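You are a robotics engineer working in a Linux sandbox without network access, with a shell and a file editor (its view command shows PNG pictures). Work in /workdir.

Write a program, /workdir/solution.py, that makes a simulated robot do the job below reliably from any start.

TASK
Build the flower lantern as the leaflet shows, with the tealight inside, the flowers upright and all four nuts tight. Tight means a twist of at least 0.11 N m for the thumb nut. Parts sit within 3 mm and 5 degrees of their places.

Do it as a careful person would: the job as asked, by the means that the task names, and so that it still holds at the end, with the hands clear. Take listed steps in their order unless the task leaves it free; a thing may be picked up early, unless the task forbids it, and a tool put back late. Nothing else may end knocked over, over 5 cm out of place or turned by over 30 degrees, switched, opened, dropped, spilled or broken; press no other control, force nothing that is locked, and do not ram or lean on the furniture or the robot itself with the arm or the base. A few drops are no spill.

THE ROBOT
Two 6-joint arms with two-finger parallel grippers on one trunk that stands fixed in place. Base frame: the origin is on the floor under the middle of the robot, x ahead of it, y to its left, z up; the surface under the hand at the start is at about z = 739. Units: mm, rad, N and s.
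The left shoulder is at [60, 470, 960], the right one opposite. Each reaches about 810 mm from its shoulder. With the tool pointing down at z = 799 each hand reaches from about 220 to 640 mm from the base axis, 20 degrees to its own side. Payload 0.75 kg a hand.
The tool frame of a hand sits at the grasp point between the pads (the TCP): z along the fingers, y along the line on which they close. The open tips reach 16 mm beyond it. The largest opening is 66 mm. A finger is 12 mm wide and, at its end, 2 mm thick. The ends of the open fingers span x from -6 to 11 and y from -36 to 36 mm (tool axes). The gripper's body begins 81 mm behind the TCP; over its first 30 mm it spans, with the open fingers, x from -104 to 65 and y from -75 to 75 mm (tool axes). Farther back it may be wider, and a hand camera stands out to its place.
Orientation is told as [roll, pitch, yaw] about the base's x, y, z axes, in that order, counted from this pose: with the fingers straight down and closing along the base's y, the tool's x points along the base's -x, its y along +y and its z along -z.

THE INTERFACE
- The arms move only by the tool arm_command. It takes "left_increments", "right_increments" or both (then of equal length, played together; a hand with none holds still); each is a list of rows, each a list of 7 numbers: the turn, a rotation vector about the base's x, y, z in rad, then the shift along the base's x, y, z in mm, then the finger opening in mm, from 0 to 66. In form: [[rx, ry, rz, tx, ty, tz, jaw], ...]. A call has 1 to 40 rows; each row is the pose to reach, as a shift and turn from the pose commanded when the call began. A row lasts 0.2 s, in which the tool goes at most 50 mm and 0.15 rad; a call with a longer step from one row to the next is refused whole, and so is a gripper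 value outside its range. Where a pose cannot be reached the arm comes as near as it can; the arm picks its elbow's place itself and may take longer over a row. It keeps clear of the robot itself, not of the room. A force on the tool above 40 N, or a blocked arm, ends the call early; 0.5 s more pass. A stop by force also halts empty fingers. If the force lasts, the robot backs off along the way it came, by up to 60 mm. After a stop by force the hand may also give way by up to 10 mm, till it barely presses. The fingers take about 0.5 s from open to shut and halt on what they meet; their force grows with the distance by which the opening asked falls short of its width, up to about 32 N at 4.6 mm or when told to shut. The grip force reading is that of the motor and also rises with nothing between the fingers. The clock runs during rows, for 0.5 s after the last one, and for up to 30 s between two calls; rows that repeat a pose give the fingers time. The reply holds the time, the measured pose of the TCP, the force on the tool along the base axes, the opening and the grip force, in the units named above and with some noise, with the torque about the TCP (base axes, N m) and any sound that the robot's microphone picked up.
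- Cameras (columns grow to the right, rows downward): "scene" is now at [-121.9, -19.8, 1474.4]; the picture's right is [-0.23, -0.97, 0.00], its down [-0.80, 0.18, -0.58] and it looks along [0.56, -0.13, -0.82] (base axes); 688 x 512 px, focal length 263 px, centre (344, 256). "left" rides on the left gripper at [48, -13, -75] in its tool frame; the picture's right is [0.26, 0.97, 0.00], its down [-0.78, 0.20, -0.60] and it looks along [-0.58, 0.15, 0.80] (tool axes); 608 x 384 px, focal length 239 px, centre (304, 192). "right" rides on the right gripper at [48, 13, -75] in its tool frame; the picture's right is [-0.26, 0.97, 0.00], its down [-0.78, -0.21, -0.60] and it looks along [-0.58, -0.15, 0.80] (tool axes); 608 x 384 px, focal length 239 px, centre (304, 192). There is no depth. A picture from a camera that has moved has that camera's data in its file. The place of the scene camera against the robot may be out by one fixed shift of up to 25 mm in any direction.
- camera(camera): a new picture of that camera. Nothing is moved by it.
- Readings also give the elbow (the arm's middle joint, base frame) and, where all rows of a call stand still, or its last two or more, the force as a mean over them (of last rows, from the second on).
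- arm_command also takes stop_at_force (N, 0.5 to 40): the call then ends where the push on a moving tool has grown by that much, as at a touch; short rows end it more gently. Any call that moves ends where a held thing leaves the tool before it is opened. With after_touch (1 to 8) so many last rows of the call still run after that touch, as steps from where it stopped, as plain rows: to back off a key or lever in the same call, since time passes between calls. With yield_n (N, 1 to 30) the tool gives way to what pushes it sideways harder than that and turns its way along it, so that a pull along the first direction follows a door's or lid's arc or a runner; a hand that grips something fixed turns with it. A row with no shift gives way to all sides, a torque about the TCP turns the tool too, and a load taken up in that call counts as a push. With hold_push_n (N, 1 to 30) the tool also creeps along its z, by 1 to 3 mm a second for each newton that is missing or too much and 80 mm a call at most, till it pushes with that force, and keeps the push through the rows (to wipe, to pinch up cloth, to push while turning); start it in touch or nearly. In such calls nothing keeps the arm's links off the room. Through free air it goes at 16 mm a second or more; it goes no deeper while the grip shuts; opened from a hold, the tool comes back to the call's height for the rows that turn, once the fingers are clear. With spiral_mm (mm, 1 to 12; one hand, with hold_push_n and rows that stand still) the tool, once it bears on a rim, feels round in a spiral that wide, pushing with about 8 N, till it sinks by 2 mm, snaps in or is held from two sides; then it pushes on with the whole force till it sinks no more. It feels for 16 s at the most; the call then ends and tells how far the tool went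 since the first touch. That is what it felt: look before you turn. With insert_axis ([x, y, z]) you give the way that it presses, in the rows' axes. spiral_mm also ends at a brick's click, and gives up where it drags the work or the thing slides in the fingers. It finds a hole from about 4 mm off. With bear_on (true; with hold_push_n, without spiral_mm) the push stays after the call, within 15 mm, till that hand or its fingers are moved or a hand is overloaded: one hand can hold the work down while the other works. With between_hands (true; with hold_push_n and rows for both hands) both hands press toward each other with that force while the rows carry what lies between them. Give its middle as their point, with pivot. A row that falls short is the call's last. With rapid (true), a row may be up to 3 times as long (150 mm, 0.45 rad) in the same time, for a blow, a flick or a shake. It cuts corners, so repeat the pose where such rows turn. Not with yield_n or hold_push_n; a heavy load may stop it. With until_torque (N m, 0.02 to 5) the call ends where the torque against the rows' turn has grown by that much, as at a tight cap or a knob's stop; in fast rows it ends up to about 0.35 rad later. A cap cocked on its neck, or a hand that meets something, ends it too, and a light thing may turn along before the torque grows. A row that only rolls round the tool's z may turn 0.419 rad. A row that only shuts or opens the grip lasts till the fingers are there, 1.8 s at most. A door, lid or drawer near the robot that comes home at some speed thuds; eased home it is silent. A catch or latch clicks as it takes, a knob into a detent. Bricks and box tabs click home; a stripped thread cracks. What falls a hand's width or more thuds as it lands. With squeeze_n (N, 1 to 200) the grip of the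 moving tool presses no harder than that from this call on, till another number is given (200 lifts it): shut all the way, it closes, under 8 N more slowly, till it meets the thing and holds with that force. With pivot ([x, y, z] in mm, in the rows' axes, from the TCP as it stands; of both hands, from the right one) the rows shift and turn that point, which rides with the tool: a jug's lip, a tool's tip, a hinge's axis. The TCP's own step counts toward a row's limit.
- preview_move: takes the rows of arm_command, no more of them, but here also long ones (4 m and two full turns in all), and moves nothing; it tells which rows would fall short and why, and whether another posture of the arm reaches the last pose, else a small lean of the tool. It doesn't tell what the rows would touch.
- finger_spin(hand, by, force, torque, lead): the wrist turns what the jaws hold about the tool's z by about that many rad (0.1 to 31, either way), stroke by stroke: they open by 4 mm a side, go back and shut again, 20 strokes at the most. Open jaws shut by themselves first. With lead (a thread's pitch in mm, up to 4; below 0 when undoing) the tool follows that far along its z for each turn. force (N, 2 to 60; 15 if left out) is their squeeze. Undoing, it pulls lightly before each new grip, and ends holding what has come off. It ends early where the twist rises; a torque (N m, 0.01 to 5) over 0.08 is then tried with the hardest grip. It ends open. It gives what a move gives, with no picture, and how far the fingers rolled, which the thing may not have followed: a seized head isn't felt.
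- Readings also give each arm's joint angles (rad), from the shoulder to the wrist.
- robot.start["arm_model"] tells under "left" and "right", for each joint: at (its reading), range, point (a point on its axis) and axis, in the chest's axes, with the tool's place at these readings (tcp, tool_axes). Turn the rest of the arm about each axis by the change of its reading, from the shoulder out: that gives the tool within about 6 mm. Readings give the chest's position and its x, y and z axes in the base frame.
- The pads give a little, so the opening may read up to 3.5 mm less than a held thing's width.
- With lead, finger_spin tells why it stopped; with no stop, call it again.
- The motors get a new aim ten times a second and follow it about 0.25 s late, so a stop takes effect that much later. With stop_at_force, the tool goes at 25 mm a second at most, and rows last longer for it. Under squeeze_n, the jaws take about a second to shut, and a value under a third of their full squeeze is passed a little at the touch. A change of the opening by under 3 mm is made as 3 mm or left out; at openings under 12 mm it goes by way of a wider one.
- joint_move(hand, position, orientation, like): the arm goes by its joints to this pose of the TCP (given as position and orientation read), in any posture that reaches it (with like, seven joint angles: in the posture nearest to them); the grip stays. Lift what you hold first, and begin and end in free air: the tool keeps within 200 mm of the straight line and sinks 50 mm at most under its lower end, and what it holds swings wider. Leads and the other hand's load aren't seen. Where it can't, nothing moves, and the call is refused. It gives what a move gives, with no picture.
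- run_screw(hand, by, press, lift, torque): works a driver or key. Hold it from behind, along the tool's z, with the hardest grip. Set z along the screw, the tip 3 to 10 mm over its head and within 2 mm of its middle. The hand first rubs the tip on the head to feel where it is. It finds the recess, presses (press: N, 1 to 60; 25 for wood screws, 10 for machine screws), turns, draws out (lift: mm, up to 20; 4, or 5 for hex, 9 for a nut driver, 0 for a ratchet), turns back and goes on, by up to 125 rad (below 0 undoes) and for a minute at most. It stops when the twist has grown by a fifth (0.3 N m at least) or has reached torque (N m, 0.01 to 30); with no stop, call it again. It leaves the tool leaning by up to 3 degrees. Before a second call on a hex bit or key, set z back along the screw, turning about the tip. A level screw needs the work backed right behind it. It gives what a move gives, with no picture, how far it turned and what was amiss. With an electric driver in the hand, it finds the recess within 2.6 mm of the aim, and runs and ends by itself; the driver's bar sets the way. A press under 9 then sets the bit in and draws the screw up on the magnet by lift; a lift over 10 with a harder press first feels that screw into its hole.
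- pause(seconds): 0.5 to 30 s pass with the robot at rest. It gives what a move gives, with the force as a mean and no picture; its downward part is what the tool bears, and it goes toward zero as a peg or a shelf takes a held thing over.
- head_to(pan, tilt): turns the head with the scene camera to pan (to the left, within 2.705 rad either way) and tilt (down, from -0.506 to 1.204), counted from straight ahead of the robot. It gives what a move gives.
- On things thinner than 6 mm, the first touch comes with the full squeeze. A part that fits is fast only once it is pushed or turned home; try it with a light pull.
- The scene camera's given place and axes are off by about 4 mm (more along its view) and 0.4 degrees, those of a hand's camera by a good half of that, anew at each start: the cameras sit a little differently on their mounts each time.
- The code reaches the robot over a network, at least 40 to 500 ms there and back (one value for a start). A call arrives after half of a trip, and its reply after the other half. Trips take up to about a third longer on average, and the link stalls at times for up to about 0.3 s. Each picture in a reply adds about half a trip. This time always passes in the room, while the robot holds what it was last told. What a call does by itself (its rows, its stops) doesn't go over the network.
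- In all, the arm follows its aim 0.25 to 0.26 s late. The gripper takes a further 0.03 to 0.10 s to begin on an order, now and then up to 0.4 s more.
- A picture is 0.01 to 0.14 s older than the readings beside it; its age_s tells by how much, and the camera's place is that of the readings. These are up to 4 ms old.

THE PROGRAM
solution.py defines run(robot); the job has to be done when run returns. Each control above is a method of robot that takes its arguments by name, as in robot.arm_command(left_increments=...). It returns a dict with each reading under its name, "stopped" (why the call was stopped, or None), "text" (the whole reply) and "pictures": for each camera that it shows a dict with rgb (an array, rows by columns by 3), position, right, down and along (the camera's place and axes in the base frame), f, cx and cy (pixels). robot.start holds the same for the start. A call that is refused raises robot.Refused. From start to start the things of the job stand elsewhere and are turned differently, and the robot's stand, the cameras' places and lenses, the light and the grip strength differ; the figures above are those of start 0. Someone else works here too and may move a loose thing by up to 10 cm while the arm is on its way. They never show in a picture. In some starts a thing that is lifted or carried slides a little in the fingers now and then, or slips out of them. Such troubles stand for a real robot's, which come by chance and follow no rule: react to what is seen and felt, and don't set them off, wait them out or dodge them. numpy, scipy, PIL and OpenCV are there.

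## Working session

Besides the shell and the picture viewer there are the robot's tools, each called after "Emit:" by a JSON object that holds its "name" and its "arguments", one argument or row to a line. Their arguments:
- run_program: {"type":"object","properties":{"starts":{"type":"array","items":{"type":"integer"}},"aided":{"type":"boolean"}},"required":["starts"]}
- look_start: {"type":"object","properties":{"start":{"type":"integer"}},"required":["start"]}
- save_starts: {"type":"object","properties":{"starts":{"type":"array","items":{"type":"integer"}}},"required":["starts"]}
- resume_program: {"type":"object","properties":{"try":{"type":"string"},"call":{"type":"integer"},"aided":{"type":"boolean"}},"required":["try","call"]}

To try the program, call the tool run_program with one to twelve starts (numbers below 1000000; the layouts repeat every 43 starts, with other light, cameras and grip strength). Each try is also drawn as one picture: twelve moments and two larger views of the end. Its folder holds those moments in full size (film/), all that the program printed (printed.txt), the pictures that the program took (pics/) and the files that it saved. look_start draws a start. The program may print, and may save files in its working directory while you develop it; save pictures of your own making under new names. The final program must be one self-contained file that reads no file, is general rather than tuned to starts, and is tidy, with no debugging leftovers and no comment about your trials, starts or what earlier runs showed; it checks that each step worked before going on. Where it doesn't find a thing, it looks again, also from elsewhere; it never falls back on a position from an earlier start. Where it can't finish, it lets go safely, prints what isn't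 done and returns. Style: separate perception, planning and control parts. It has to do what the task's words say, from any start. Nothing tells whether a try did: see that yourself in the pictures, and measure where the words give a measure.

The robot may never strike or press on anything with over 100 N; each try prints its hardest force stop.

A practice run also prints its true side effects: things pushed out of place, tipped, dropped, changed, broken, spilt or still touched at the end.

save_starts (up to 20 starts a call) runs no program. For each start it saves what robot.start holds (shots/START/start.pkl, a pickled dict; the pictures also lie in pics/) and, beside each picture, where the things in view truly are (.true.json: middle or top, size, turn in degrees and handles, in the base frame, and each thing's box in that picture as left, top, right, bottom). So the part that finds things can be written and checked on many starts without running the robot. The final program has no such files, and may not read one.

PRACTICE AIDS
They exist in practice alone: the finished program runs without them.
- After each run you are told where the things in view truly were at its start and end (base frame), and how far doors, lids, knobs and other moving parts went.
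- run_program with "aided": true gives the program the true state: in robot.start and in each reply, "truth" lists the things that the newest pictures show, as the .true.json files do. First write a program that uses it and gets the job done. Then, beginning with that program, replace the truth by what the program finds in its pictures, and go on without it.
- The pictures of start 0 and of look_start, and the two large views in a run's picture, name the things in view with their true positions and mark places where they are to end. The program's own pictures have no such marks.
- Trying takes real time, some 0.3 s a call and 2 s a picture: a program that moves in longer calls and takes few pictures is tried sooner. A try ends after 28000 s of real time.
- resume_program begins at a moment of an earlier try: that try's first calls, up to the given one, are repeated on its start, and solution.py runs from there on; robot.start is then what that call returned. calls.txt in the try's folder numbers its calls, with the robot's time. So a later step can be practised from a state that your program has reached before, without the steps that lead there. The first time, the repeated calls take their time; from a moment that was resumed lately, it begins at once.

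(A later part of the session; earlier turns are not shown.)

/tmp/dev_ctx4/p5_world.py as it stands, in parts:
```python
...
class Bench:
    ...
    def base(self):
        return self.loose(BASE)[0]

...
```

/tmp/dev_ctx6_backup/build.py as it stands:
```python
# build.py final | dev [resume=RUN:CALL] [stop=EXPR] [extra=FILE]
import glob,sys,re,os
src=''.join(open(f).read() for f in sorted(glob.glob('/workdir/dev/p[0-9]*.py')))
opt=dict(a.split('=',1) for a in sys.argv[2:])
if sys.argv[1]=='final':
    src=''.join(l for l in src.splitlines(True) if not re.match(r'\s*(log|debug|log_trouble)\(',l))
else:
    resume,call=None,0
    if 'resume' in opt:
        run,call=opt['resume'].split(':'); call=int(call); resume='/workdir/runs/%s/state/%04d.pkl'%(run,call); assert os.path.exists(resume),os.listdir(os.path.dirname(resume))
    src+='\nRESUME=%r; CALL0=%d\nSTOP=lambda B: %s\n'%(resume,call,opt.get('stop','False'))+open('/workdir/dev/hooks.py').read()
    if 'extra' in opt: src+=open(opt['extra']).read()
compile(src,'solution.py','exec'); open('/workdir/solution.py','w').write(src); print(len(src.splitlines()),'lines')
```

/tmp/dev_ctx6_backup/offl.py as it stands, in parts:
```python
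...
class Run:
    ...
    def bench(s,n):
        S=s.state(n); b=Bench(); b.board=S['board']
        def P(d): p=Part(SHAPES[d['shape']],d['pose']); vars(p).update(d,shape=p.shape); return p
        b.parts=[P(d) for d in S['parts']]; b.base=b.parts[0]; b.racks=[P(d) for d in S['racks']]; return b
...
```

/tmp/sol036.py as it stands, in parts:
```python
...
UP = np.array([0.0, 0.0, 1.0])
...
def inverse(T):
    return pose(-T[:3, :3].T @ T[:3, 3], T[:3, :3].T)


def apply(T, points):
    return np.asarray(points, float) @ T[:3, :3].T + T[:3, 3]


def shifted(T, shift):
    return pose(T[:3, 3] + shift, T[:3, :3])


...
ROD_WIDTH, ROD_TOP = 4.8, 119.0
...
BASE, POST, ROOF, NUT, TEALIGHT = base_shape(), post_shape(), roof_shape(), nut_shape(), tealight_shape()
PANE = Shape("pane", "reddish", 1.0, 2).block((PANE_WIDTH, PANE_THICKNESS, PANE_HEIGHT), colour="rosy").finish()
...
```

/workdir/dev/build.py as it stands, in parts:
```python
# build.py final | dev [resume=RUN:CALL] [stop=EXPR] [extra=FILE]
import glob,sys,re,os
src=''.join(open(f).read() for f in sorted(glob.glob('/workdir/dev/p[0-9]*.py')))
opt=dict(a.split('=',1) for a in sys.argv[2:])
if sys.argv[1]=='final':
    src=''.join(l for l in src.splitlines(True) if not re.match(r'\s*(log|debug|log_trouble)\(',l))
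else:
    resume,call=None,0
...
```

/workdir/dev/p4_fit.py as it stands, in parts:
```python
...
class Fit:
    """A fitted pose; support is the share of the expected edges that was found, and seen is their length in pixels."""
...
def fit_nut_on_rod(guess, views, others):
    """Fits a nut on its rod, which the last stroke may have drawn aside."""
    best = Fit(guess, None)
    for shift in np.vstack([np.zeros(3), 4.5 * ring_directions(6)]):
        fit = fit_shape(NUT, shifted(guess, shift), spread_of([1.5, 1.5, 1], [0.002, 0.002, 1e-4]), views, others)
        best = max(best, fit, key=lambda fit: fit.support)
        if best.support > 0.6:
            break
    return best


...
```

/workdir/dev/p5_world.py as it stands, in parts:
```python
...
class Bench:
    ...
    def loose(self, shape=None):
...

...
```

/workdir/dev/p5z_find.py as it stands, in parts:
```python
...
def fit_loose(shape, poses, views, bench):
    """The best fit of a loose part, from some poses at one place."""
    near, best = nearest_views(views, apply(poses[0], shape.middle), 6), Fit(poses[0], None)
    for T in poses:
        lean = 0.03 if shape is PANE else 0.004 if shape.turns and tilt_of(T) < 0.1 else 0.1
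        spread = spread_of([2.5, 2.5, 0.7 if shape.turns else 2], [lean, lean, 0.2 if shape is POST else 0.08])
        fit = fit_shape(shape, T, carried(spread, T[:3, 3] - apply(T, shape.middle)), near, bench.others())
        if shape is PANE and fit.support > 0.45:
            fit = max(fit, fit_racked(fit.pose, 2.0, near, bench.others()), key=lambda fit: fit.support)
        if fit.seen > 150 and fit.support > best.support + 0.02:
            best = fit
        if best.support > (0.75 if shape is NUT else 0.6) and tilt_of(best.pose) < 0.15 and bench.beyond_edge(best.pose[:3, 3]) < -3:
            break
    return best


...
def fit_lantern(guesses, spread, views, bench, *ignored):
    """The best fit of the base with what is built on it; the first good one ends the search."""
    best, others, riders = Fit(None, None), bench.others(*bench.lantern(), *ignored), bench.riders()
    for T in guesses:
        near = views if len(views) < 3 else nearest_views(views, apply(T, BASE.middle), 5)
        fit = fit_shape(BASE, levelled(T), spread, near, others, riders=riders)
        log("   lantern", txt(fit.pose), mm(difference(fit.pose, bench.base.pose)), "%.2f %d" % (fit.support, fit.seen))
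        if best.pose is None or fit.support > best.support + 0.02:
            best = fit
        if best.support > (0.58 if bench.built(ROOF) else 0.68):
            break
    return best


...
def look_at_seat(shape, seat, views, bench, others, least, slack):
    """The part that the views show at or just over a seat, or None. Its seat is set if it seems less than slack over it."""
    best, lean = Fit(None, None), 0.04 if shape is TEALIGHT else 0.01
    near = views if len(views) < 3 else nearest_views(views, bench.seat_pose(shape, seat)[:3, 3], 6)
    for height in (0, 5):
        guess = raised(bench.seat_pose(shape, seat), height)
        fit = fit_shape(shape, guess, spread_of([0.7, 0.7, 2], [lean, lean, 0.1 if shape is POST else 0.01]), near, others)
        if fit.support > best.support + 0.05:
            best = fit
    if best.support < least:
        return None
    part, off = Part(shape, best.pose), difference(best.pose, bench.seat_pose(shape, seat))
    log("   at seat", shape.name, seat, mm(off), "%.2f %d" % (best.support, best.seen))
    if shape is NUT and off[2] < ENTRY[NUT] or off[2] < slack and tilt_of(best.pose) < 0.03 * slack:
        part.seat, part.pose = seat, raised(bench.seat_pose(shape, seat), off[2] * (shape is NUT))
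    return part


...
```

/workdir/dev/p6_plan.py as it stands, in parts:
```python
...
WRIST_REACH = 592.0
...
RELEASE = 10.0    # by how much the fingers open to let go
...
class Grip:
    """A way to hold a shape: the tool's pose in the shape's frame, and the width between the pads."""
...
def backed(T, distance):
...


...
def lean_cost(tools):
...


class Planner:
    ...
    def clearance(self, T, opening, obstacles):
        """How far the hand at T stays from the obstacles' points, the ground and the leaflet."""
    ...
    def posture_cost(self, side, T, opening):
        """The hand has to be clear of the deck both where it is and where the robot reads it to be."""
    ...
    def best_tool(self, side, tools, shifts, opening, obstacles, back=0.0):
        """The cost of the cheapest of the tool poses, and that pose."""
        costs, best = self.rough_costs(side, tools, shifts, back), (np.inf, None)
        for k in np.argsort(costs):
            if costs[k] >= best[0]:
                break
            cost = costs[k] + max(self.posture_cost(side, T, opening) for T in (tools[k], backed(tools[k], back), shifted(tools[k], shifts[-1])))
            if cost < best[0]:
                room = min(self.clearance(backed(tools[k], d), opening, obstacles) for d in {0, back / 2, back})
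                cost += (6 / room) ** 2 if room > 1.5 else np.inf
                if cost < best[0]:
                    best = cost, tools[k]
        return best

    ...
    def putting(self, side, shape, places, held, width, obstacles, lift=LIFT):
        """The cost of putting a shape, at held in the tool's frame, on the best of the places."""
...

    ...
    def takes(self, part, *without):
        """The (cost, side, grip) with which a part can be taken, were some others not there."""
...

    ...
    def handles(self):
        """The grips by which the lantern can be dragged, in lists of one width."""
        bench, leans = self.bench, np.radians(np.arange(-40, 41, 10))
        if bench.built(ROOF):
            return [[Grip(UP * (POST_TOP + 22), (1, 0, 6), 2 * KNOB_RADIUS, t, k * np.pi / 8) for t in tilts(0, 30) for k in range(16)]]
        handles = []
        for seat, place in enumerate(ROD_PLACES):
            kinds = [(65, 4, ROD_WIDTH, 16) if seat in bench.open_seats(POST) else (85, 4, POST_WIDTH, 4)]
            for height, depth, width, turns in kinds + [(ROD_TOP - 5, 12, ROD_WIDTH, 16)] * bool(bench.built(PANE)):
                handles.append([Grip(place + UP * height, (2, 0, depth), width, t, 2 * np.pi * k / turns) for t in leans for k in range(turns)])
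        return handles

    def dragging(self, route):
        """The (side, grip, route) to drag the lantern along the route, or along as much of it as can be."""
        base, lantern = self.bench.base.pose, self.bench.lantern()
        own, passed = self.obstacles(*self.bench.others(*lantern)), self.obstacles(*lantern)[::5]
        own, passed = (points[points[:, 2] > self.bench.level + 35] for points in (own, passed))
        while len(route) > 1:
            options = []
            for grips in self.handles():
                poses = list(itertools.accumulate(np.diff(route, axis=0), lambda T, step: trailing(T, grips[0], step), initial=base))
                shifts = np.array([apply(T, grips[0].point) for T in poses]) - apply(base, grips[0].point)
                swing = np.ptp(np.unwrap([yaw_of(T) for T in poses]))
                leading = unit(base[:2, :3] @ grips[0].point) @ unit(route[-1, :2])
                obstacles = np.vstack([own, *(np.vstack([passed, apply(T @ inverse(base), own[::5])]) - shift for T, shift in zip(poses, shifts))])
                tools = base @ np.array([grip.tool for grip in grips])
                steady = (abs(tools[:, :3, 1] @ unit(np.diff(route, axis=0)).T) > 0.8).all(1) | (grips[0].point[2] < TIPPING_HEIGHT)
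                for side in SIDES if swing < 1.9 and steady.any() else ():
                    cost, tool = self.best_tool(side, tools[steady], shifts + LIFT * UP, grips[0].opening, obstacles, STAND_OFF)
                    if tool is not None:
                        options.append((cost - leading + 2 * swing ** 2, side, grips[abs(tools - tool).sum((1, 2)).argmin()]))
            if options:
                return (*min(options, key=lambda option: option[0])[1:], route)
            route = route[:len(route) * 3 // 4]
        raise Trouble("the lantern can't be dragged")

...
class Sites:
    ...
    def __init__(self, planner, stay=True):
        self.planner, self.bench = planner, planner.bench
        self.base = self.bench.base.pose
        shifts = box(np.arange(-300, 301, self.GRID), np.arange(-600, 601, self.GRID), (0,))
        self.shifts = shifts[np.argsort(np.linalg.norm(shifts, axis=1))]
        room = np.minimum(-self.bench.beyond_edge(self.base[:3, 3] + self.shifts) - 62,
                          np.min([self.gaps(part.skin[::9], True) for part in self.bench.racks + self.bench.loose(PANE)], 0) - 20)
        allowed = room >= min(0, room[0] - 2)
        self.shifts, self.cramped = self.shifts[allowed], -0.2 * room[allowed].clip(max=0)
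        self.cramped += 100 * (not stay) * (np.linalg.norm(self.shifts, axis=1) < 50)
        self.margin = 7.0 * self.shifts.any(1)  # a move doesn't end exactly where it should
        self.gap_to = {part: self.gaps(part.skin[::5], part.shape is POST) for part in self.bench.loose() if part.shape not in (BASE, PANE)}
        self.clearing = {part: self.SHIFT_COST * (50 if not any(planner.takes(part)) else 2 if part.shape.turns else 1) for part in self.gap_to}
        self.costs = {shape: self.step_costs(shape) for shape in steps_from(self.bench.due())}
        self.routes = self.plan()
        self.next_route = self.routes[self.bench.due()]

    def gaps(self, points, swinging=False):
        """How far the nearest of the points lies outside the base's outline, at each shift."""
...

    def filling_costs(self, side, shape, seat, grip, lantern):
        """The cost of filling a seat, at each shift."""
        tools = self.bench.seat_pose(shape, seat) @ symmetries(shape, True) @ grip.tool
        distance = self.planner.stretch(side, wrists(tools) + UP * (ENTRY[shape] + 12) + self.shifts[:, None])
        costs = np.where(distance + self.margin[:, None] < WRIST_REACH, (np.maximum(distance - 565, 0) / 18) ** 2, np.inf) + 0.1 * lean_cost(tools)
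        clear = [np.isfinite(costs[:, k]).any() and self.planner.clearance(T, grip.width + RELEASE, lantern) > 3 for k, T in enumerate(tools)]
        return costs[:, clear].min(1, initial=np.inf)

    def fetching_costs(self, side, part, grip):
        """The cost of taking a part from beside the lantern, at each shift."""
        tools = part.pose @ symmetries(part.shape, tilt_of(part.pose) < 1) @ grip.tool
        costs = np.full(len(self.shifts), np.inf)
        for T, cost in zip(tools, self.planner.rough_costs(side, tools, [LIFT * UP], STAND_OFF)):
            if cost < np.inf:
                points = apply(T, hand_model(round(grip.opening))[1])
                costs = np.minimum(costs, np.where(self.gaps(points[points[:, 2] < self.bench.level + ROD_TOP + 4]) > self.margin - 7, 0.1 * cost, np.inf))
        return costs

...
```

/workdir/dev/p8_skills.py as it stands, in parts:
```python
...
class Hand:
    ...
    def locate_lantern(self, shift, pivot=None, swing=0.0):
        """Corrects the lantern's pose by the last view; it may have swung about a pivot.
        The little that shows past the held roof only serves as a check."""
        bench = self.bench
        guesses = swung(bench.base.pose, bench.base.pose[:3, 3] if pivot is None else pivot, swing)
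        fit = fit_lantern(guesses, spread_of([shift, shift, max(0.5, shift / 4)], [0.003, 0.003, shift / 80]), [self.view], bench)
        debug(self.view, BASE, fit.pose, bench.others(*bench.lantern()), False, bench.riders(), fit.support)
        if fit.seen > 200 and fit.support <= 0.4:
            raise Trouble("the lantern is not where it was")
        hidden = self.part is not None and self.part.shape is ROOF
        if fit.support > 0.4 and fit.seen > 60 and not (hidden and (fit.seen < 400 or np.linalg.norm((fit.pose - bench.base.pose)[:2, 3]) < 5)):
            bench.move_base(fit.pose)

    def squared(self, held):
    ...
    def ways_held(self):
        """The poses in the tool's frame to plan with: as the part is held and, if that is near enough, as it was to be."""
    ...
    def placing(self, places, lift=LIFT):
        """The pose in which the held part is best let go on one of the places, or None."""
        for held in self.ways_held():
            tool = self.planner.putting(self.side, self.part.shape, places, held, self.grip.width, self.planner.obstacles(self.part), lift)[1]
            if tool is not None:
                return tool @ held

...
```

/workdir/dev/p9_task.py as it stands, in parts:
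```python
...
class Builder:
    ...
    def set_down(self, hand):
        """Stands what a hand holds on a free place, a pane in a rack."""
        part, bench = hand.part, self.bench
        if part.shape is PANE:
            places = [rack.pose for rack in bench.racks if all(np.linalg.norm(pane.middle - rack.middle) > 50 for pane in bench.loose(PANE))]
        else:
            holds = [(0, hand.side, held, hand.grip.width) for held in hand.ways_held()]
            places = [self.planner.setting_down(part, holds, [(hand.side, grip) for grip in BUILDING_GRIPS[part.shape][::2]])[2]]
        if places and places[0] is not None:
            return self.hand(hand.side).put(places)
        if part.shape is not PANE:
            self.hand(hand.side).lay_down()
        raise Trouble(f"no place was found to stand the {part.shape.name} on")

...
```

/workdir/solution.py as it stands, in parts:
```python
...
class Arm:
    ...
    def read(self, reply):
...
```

```bash
cd /workdir && python3 - <<'E'
from dev.sub import sub
sub('p4_fit.py','best = Fit(guess, None)','best = Fit(guess)')
sub('p5z_find.py','Fit(poses[0], None)','Fit(poses[0])')
sub('p5z_find.py','best, others, riders = Fit(None, None),','best, others, riders = Fit(None),')
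sub('p5z_find.py','best, lean = Fit(None, None),','best, lean = Fit(None),')
sub('p6_plan.py','''            cost = costs[k] + max(self.posture_cost(side, T, opening) for T in (tools[k], backed(tools[k], back), shifted(tools[k], shifts[-1])))
''','''            way = (tools[k], backed(tools[k], back), shifted(tools[k], shifts[-1]))
            cost = costs[k] + max(self.posture_cost(side, T, opening) for T in way)
''')
sub('p6_plan.py','''                handles.append([Grip(place + UP * height, (2, 0, depth), width, t, 2 * np.pi * k / turns) for t in leans for k in range(turns)])
''','''                handles.append([Grip(place + UP * height, (2, 0, depth), width, t, 2 * np.pi * k / turns)
                                for t in leans for k in range(turns)])
''')
sub('p6_plan.py','''                obstacles = np.vstack([own, *(np.vstack([passed, apply(T @ inverse(base), own[::5])]) - shift for T, shift in zip(poses, shifts))])
''','''                on_the_way = [np.vstack([passed, apply(T @ inverse(base), own[::5])]) - shift for T, shift in zip(poses, shifts)]
                obstacles = np.vstack([own, *on_the_way])
''')
sub('p6_plan.py','''        self.clearing = {part: self.SHIFT_COST * (50 if not any(planner.takes(part)) else 2 if part.shape.turns else 1) for part in self.gap_to}
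''','''        self.clearing = {part: self.SHIFT_COST * (50 if not any(planner.takes(part)) else 2 if part.shape.turns else 1)
                         for part in self.gap_to}
''')
sub('p6_plan.py','''        costs = np.where(distance + self.margin[:, None] < WRIST_REACH, (np.maximum(distance - 565, 0) / 18) ** 2, np.inf) + 0.1 * lean_cost(tools)
        clear = [np.isfinite(costs[:, k]).any() and self.planner.clearance(T, grip.width + RELEASE, lantern) > 3 for k, T in enumerate(tools)]
''','''        costs = np.where(distance + self.margin[:, None] < WRIST_REACH, (np.maximum(distance - 565, 0) / 18) ** 2, np.inf)
        costs += 0.1 * lean_cost(tools)
        clear = [np.isfinite(costs[:, k]).any() and self.planner.clearance(T, grip.width + RELEASE, lantern) > 3
                 for k, T in enumerate(tools)]
''')
sub('p6_plan.py','''                costs = np.minimum(costs, np.where(self.gaps(points[points[:, 2] < self.bench.level + ROD_TOP + 4]) > self.margin - 7, 0.1 * cost, np.inf))
''','''                gaps = self.gaps(points[points[:, 2] < self.bench.level + ROD_TOP + 4])
                costs = np.minimum(costs, np.where(gaps > self.margin - 7, 0.1 * cost, np.inf))
''')
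sub('p8_skills.py','''        hidden = self.part is not None and self.part.shape is ROOF
        if fit.support > 0.4 and fit.seen > 60 and not (hidden and (fit.seen < 400 or np.linalg.norm((fit.pose - bench.base.pose)[:2, 3]) < 5)):
''','''        hidden = self.part is not None and self.part.shape is ROOF
        plainly_moved = fit.seen >= 400 and np.linalg.norm((fit.pose - bench.base.pose)[:2, 3]) >= 5
        if fit.support > 0.4 and fit.seen > 60 and (plainly_moved or not hidden):
''')
sub('p8_skills.py','''        for held in self.ways_held():
            tool = self.planner.putting(self.side, self.part.shape, places, held, self.grip.width, self.planner.obstacles(self.part), lift)[1]
''','''        obstacles = self.planner.obstacles(self.part)
        for held in self.ways_held():
            tool = self.planner.putting(self.side, self.part.shape, places, held, self.grip.width, obstacles, lift)[1]
''')
sub('p9_task.py','''            places = [rack.pose for rack in bench.racks if all(np.linalg.norm(pane.middle - rack.middle) > 50 for pane in bench.loose(PANE))]
''','''            places = [rack.pose for rack in bench.racks
                      if all(np.linalg.norm(pane.middle - rack.middle) > 50 for pane in bench.loose(PANE))]
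''')
E
export OMP_NUM_THREADS=1 OPENBLAS_NUM_THREADS=1
python3 dev/build.py dev && timeout 500 python3 dev/smoke.py 3 2>&1 | tail -15
```

```text
2664 lines
    ~~~~~~~~~^^^^^^^^^^^^
  File "/workdir/dev/smoke.py", line 42, in take
    t0=np.degrees(tilt_of(part.pose)); _take(s,part,grip)
                                       ~~~~~^^^^^^^^^^^^^
  File "/workdir/dev/p8_skills.py", line 159, in take
    tool = self.grasp(part, grip, self.planner.taking(self.side, part, grip, self.planner.obstacles(part))[1])
  File "/workdir/dev/p8_skills.py", line 146, in grasp
    self.locate(part)
    ~~~~~~~~~~~^^^^^^
  File "/workdir/dev/p8_skills.py", line 82, in locate
    fit = fit_shape(part.shape, levelled(part.pose) if flat else part.pose, spread, [self.view], self.bench.others(part))
  File "/workdir/dev/smoke.py", line 34, in <lambda>
    fit_shape=lambda shape,guess,spread,*a,**k: Fit(guess,spread,0.95,500)
                                                ~~~^^^^^^^^^^^^^^^^^^^^^^^
TypeError: Fit.__init__() takes from 2 to 4 positional arguments but 5 were given
```

```bash
cd /workdir && grep -n "Fit(" dev/*.py | grep -v "^dev/p[0-9]"; sed -i 's/Fit(guess,spread,0.95,500)/Fit(guess,0.95,500)/' dev/smoke.py; grep -n "Fit(" dev/smoke.py
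```

```text
dev/smoke.py:34:fit_shape=lambda shape,guess,spread,*a,**k: Fit(guess,spread,0.95,500)
34:fit_shape=lambda shape,guess,spread,*a,**k: Fit(guess,0.95,500)
```

```bash
cd /workdir && export OMP_NUM_THREADS=1 OPENBLAS_NUM_THREADS=1; cat dev/smoke.py | head -60; timeout 500 python3 dev/smoke.py 3 2>&1 | tail -15
```

```text
# offline smoke test of the skills with an ideal kinematic robot and perfect fits
import sys; ARGS=sys.argv[1:]; sys.argv=['x']; __name__='m'
src=open('/workdir/dev/plansim.py').read()
exec(src[:src.index('class FakeArm')]); exec(src[src.index('def layout'):src.index('MAPS=')].replace('Builder(None)','Builder(ROBOT)'))
VERB='-v' in ARGS
debug=lambda *a:None
class Refused(Exception): pass
class Robot:
    Refused=Refused
    def __init__(s):
        s.start=pickle.load(open('/workdir/shots/0/start.pkl','rb')); s.rep=dict(s.start); s.t=0; s.n=0
        s.K={k:Kinematics((60,470*SIDES[k],960),np.eye(4)) for k in SIDES}
        s.order={k:pose(s.rep[k+'_position'],tool_axes(*s.rep[k+'_orientation'])) for k in SIDES}; s.q={k:s.K[k].solve(s.order[k]) for k in SIDES}; s.turn=0
    def go(s,k,T):
        c=s.K[k].solve(T); assert c is not None,'unreachable command'
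        w=s.K[k].weight_arms(s.q[k]); half=Arm.FRICTION+Arm.LOAD_FRICTION*abs(w); mid=c+Arm.SAG*w
        assert abs(c-s.q[k]).max()<1.0 or s.n<3,(c,s.q[k])
        q=np.clip(s.q[k],mid-half,mid+half); s.turn+=max(0,q[5]-s.q[k][5])*(B.hands[k].arm.jaw==0 and getattr(B.hands[k],'part',0) in (None,) ); s.q[k]=q; P=s.K[k].forward(q)
        s.rep[k+'_position']=P[:3,3].tolist(); s.rep[k+'_orientation']=Rotation.from_matrix(P[:3,:3]@POINTING_DOWN).as_euler('xyz').tolist()
        s.rep[k+'_torque']=[0,0,min(0.25,max(0,(s.turn-32)*2))]; s.rep['stopped']=None
    def joint_move(s,hand,position,orientation,like): s.order[hand]=pose(position,tool_axes(*orientation)); s.go(hand,s.order[hand]); return dict(s.rep)
    def arm_command(s,until_torque=None,squeeze_n=None,**kw):
        (name,rows),=kw.items(); k=name.split('_')[0]; assert 1<=len(rows)<=40; o=last=s.order[k]; s.n+=1; s.t+=0.2*len(rows)+0.75
        for r in rows:
            T=moved(o,np.r_[r[3:6],r[:3]]); d=difference(T,last); roll=np.linalg.norm(d[:3])<0.3 and np.linalg.norm(np.cross(d[3:],last[:3,2]))<1e-6
            assert np.linalg.norm(d[:3])<=50 and np.linalg.norm(d[3:])<=(0.419 if roll else 0.15),d
            last=T; s.go(k,T)
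        s.order[k]=last; s.rep[k+'_grip_width']=rows[-1][6] or 17.0
        if rows[-1][6]>33.5: s.turn=0
        return dict(s.rep)
    def camera(s,camera):
        s.t+=0.4; p=dict(s.start['pictures'][camera]); K=B.hands[camera].arm.kinematics; C=K.forward(s.q[camera])@K.mount
        p.update(position=C[:3,3],right=C[:3,0],down=C[:3,1],along=C[:3,2]); return dict(pictures={camera:p})
fit_shape=lambda shape,guess,spread,*a,**k: Fit(guess,0.95,500)
Hand.holds=lambda s,w: True; 
def signs_of_reversal(v,T):
    p=[h.part for h in B.hands.values() if h.part][0]
    if abs(unit(apply(inverse(T),v.eye)-NUT.middle)[2])<0.5: return 0.0
    return 1.0 if getattr(p,'wrong',False) else -1.0
_take,_put=Hand.take,Hand.put
def take(s,part,grip):
    t0=np.degrees(tilt_of(part.pose)); _take(s,part,grip)
    if s.grip is not grip: part.wrong=False
    if part.shape is NUT and '-n' in ARGS: print('  take',s.side,'tilt %.0f'%t0,'grip %.0f -> %.0f'%(np.degrees(grip.tilt),np.degrees(s.grip.tilt)),'lean %.0f'%np.degrees(np.arccos(-s.arm.tool[2,2])),part.pose[:2,3].round())
def put(s,places):
    p=s.part; _lg=s.let_go
    def lg(): s.carry(); s.info='released at %.0f lean %.0f'%(np.degrees(tilt_of(p.pose)),np.degrees(np.arccos(-s.arm.tool[2,2]))); _lg()
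    s.let_go=lg; _put(s,places); del s.let_go
    if p.shape is NUT and '-n' in ARGS: print('  put',s.info,'-> %.0f'%np.degrees(tilt_of(p.pose)),p.pose[:3,3].round())
Hand.take,Hand.put=take,put
for n in [int(a) for a in ARGS if a.isdigit()]:
    ROBOT=Robot(); B=layout(n); B.look_round=lambda: None; t=time.time()
    for p in B.bench.loose(NUT): p.wrong=any(q['name']=='thumb nut' and q['tilt']>80 and np.linalg.norm(p.middle-q['centre'])<3 for q in truth(n))
    log_trouble=lambda: __import__('traceback').print_exc()
    B.work((Trouble,)); B.finish((Trouble,)); print(n,B.undone(),'calls',ROBOT.n,'sim %.0f'%ROBOT.t,'%.0fs'%(time.time()-t),flush=True)
3 [] calls 472 sim 886 37s
```

```bash
cd /workdir && export OMP_NUM_THREADS=1 OPENBLAS_NUM_THREADS=1; python3 dev/build.py final; python3 dev/lint.py; grep -nE "log\(|debug\(|SPY|truth|pickle|open\(" solution.py; python3 -c "import ast;ast.parse(open('solution.py').read())"; python3 -c "print([(s,s%43) for s in range(300,312)])"; mkdir -p keep040; cp dev/p[0-9]*.py solution.py keep040/
```

```text
2520 lines
unused local match total
unused local step_costs row
463:        return np.log(r / g), np.log(g / b), (r + g + b) / 3
926:        tints = np.diff(np.log(pixels * gains), axis=1)
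[(300, 42), (301, 0), (302, 1), (303, 2), (304, 3), (305, 4), (306, 5), (307, 6), (308, 7), (309, 8), (310, 9), (311, 10)]
```

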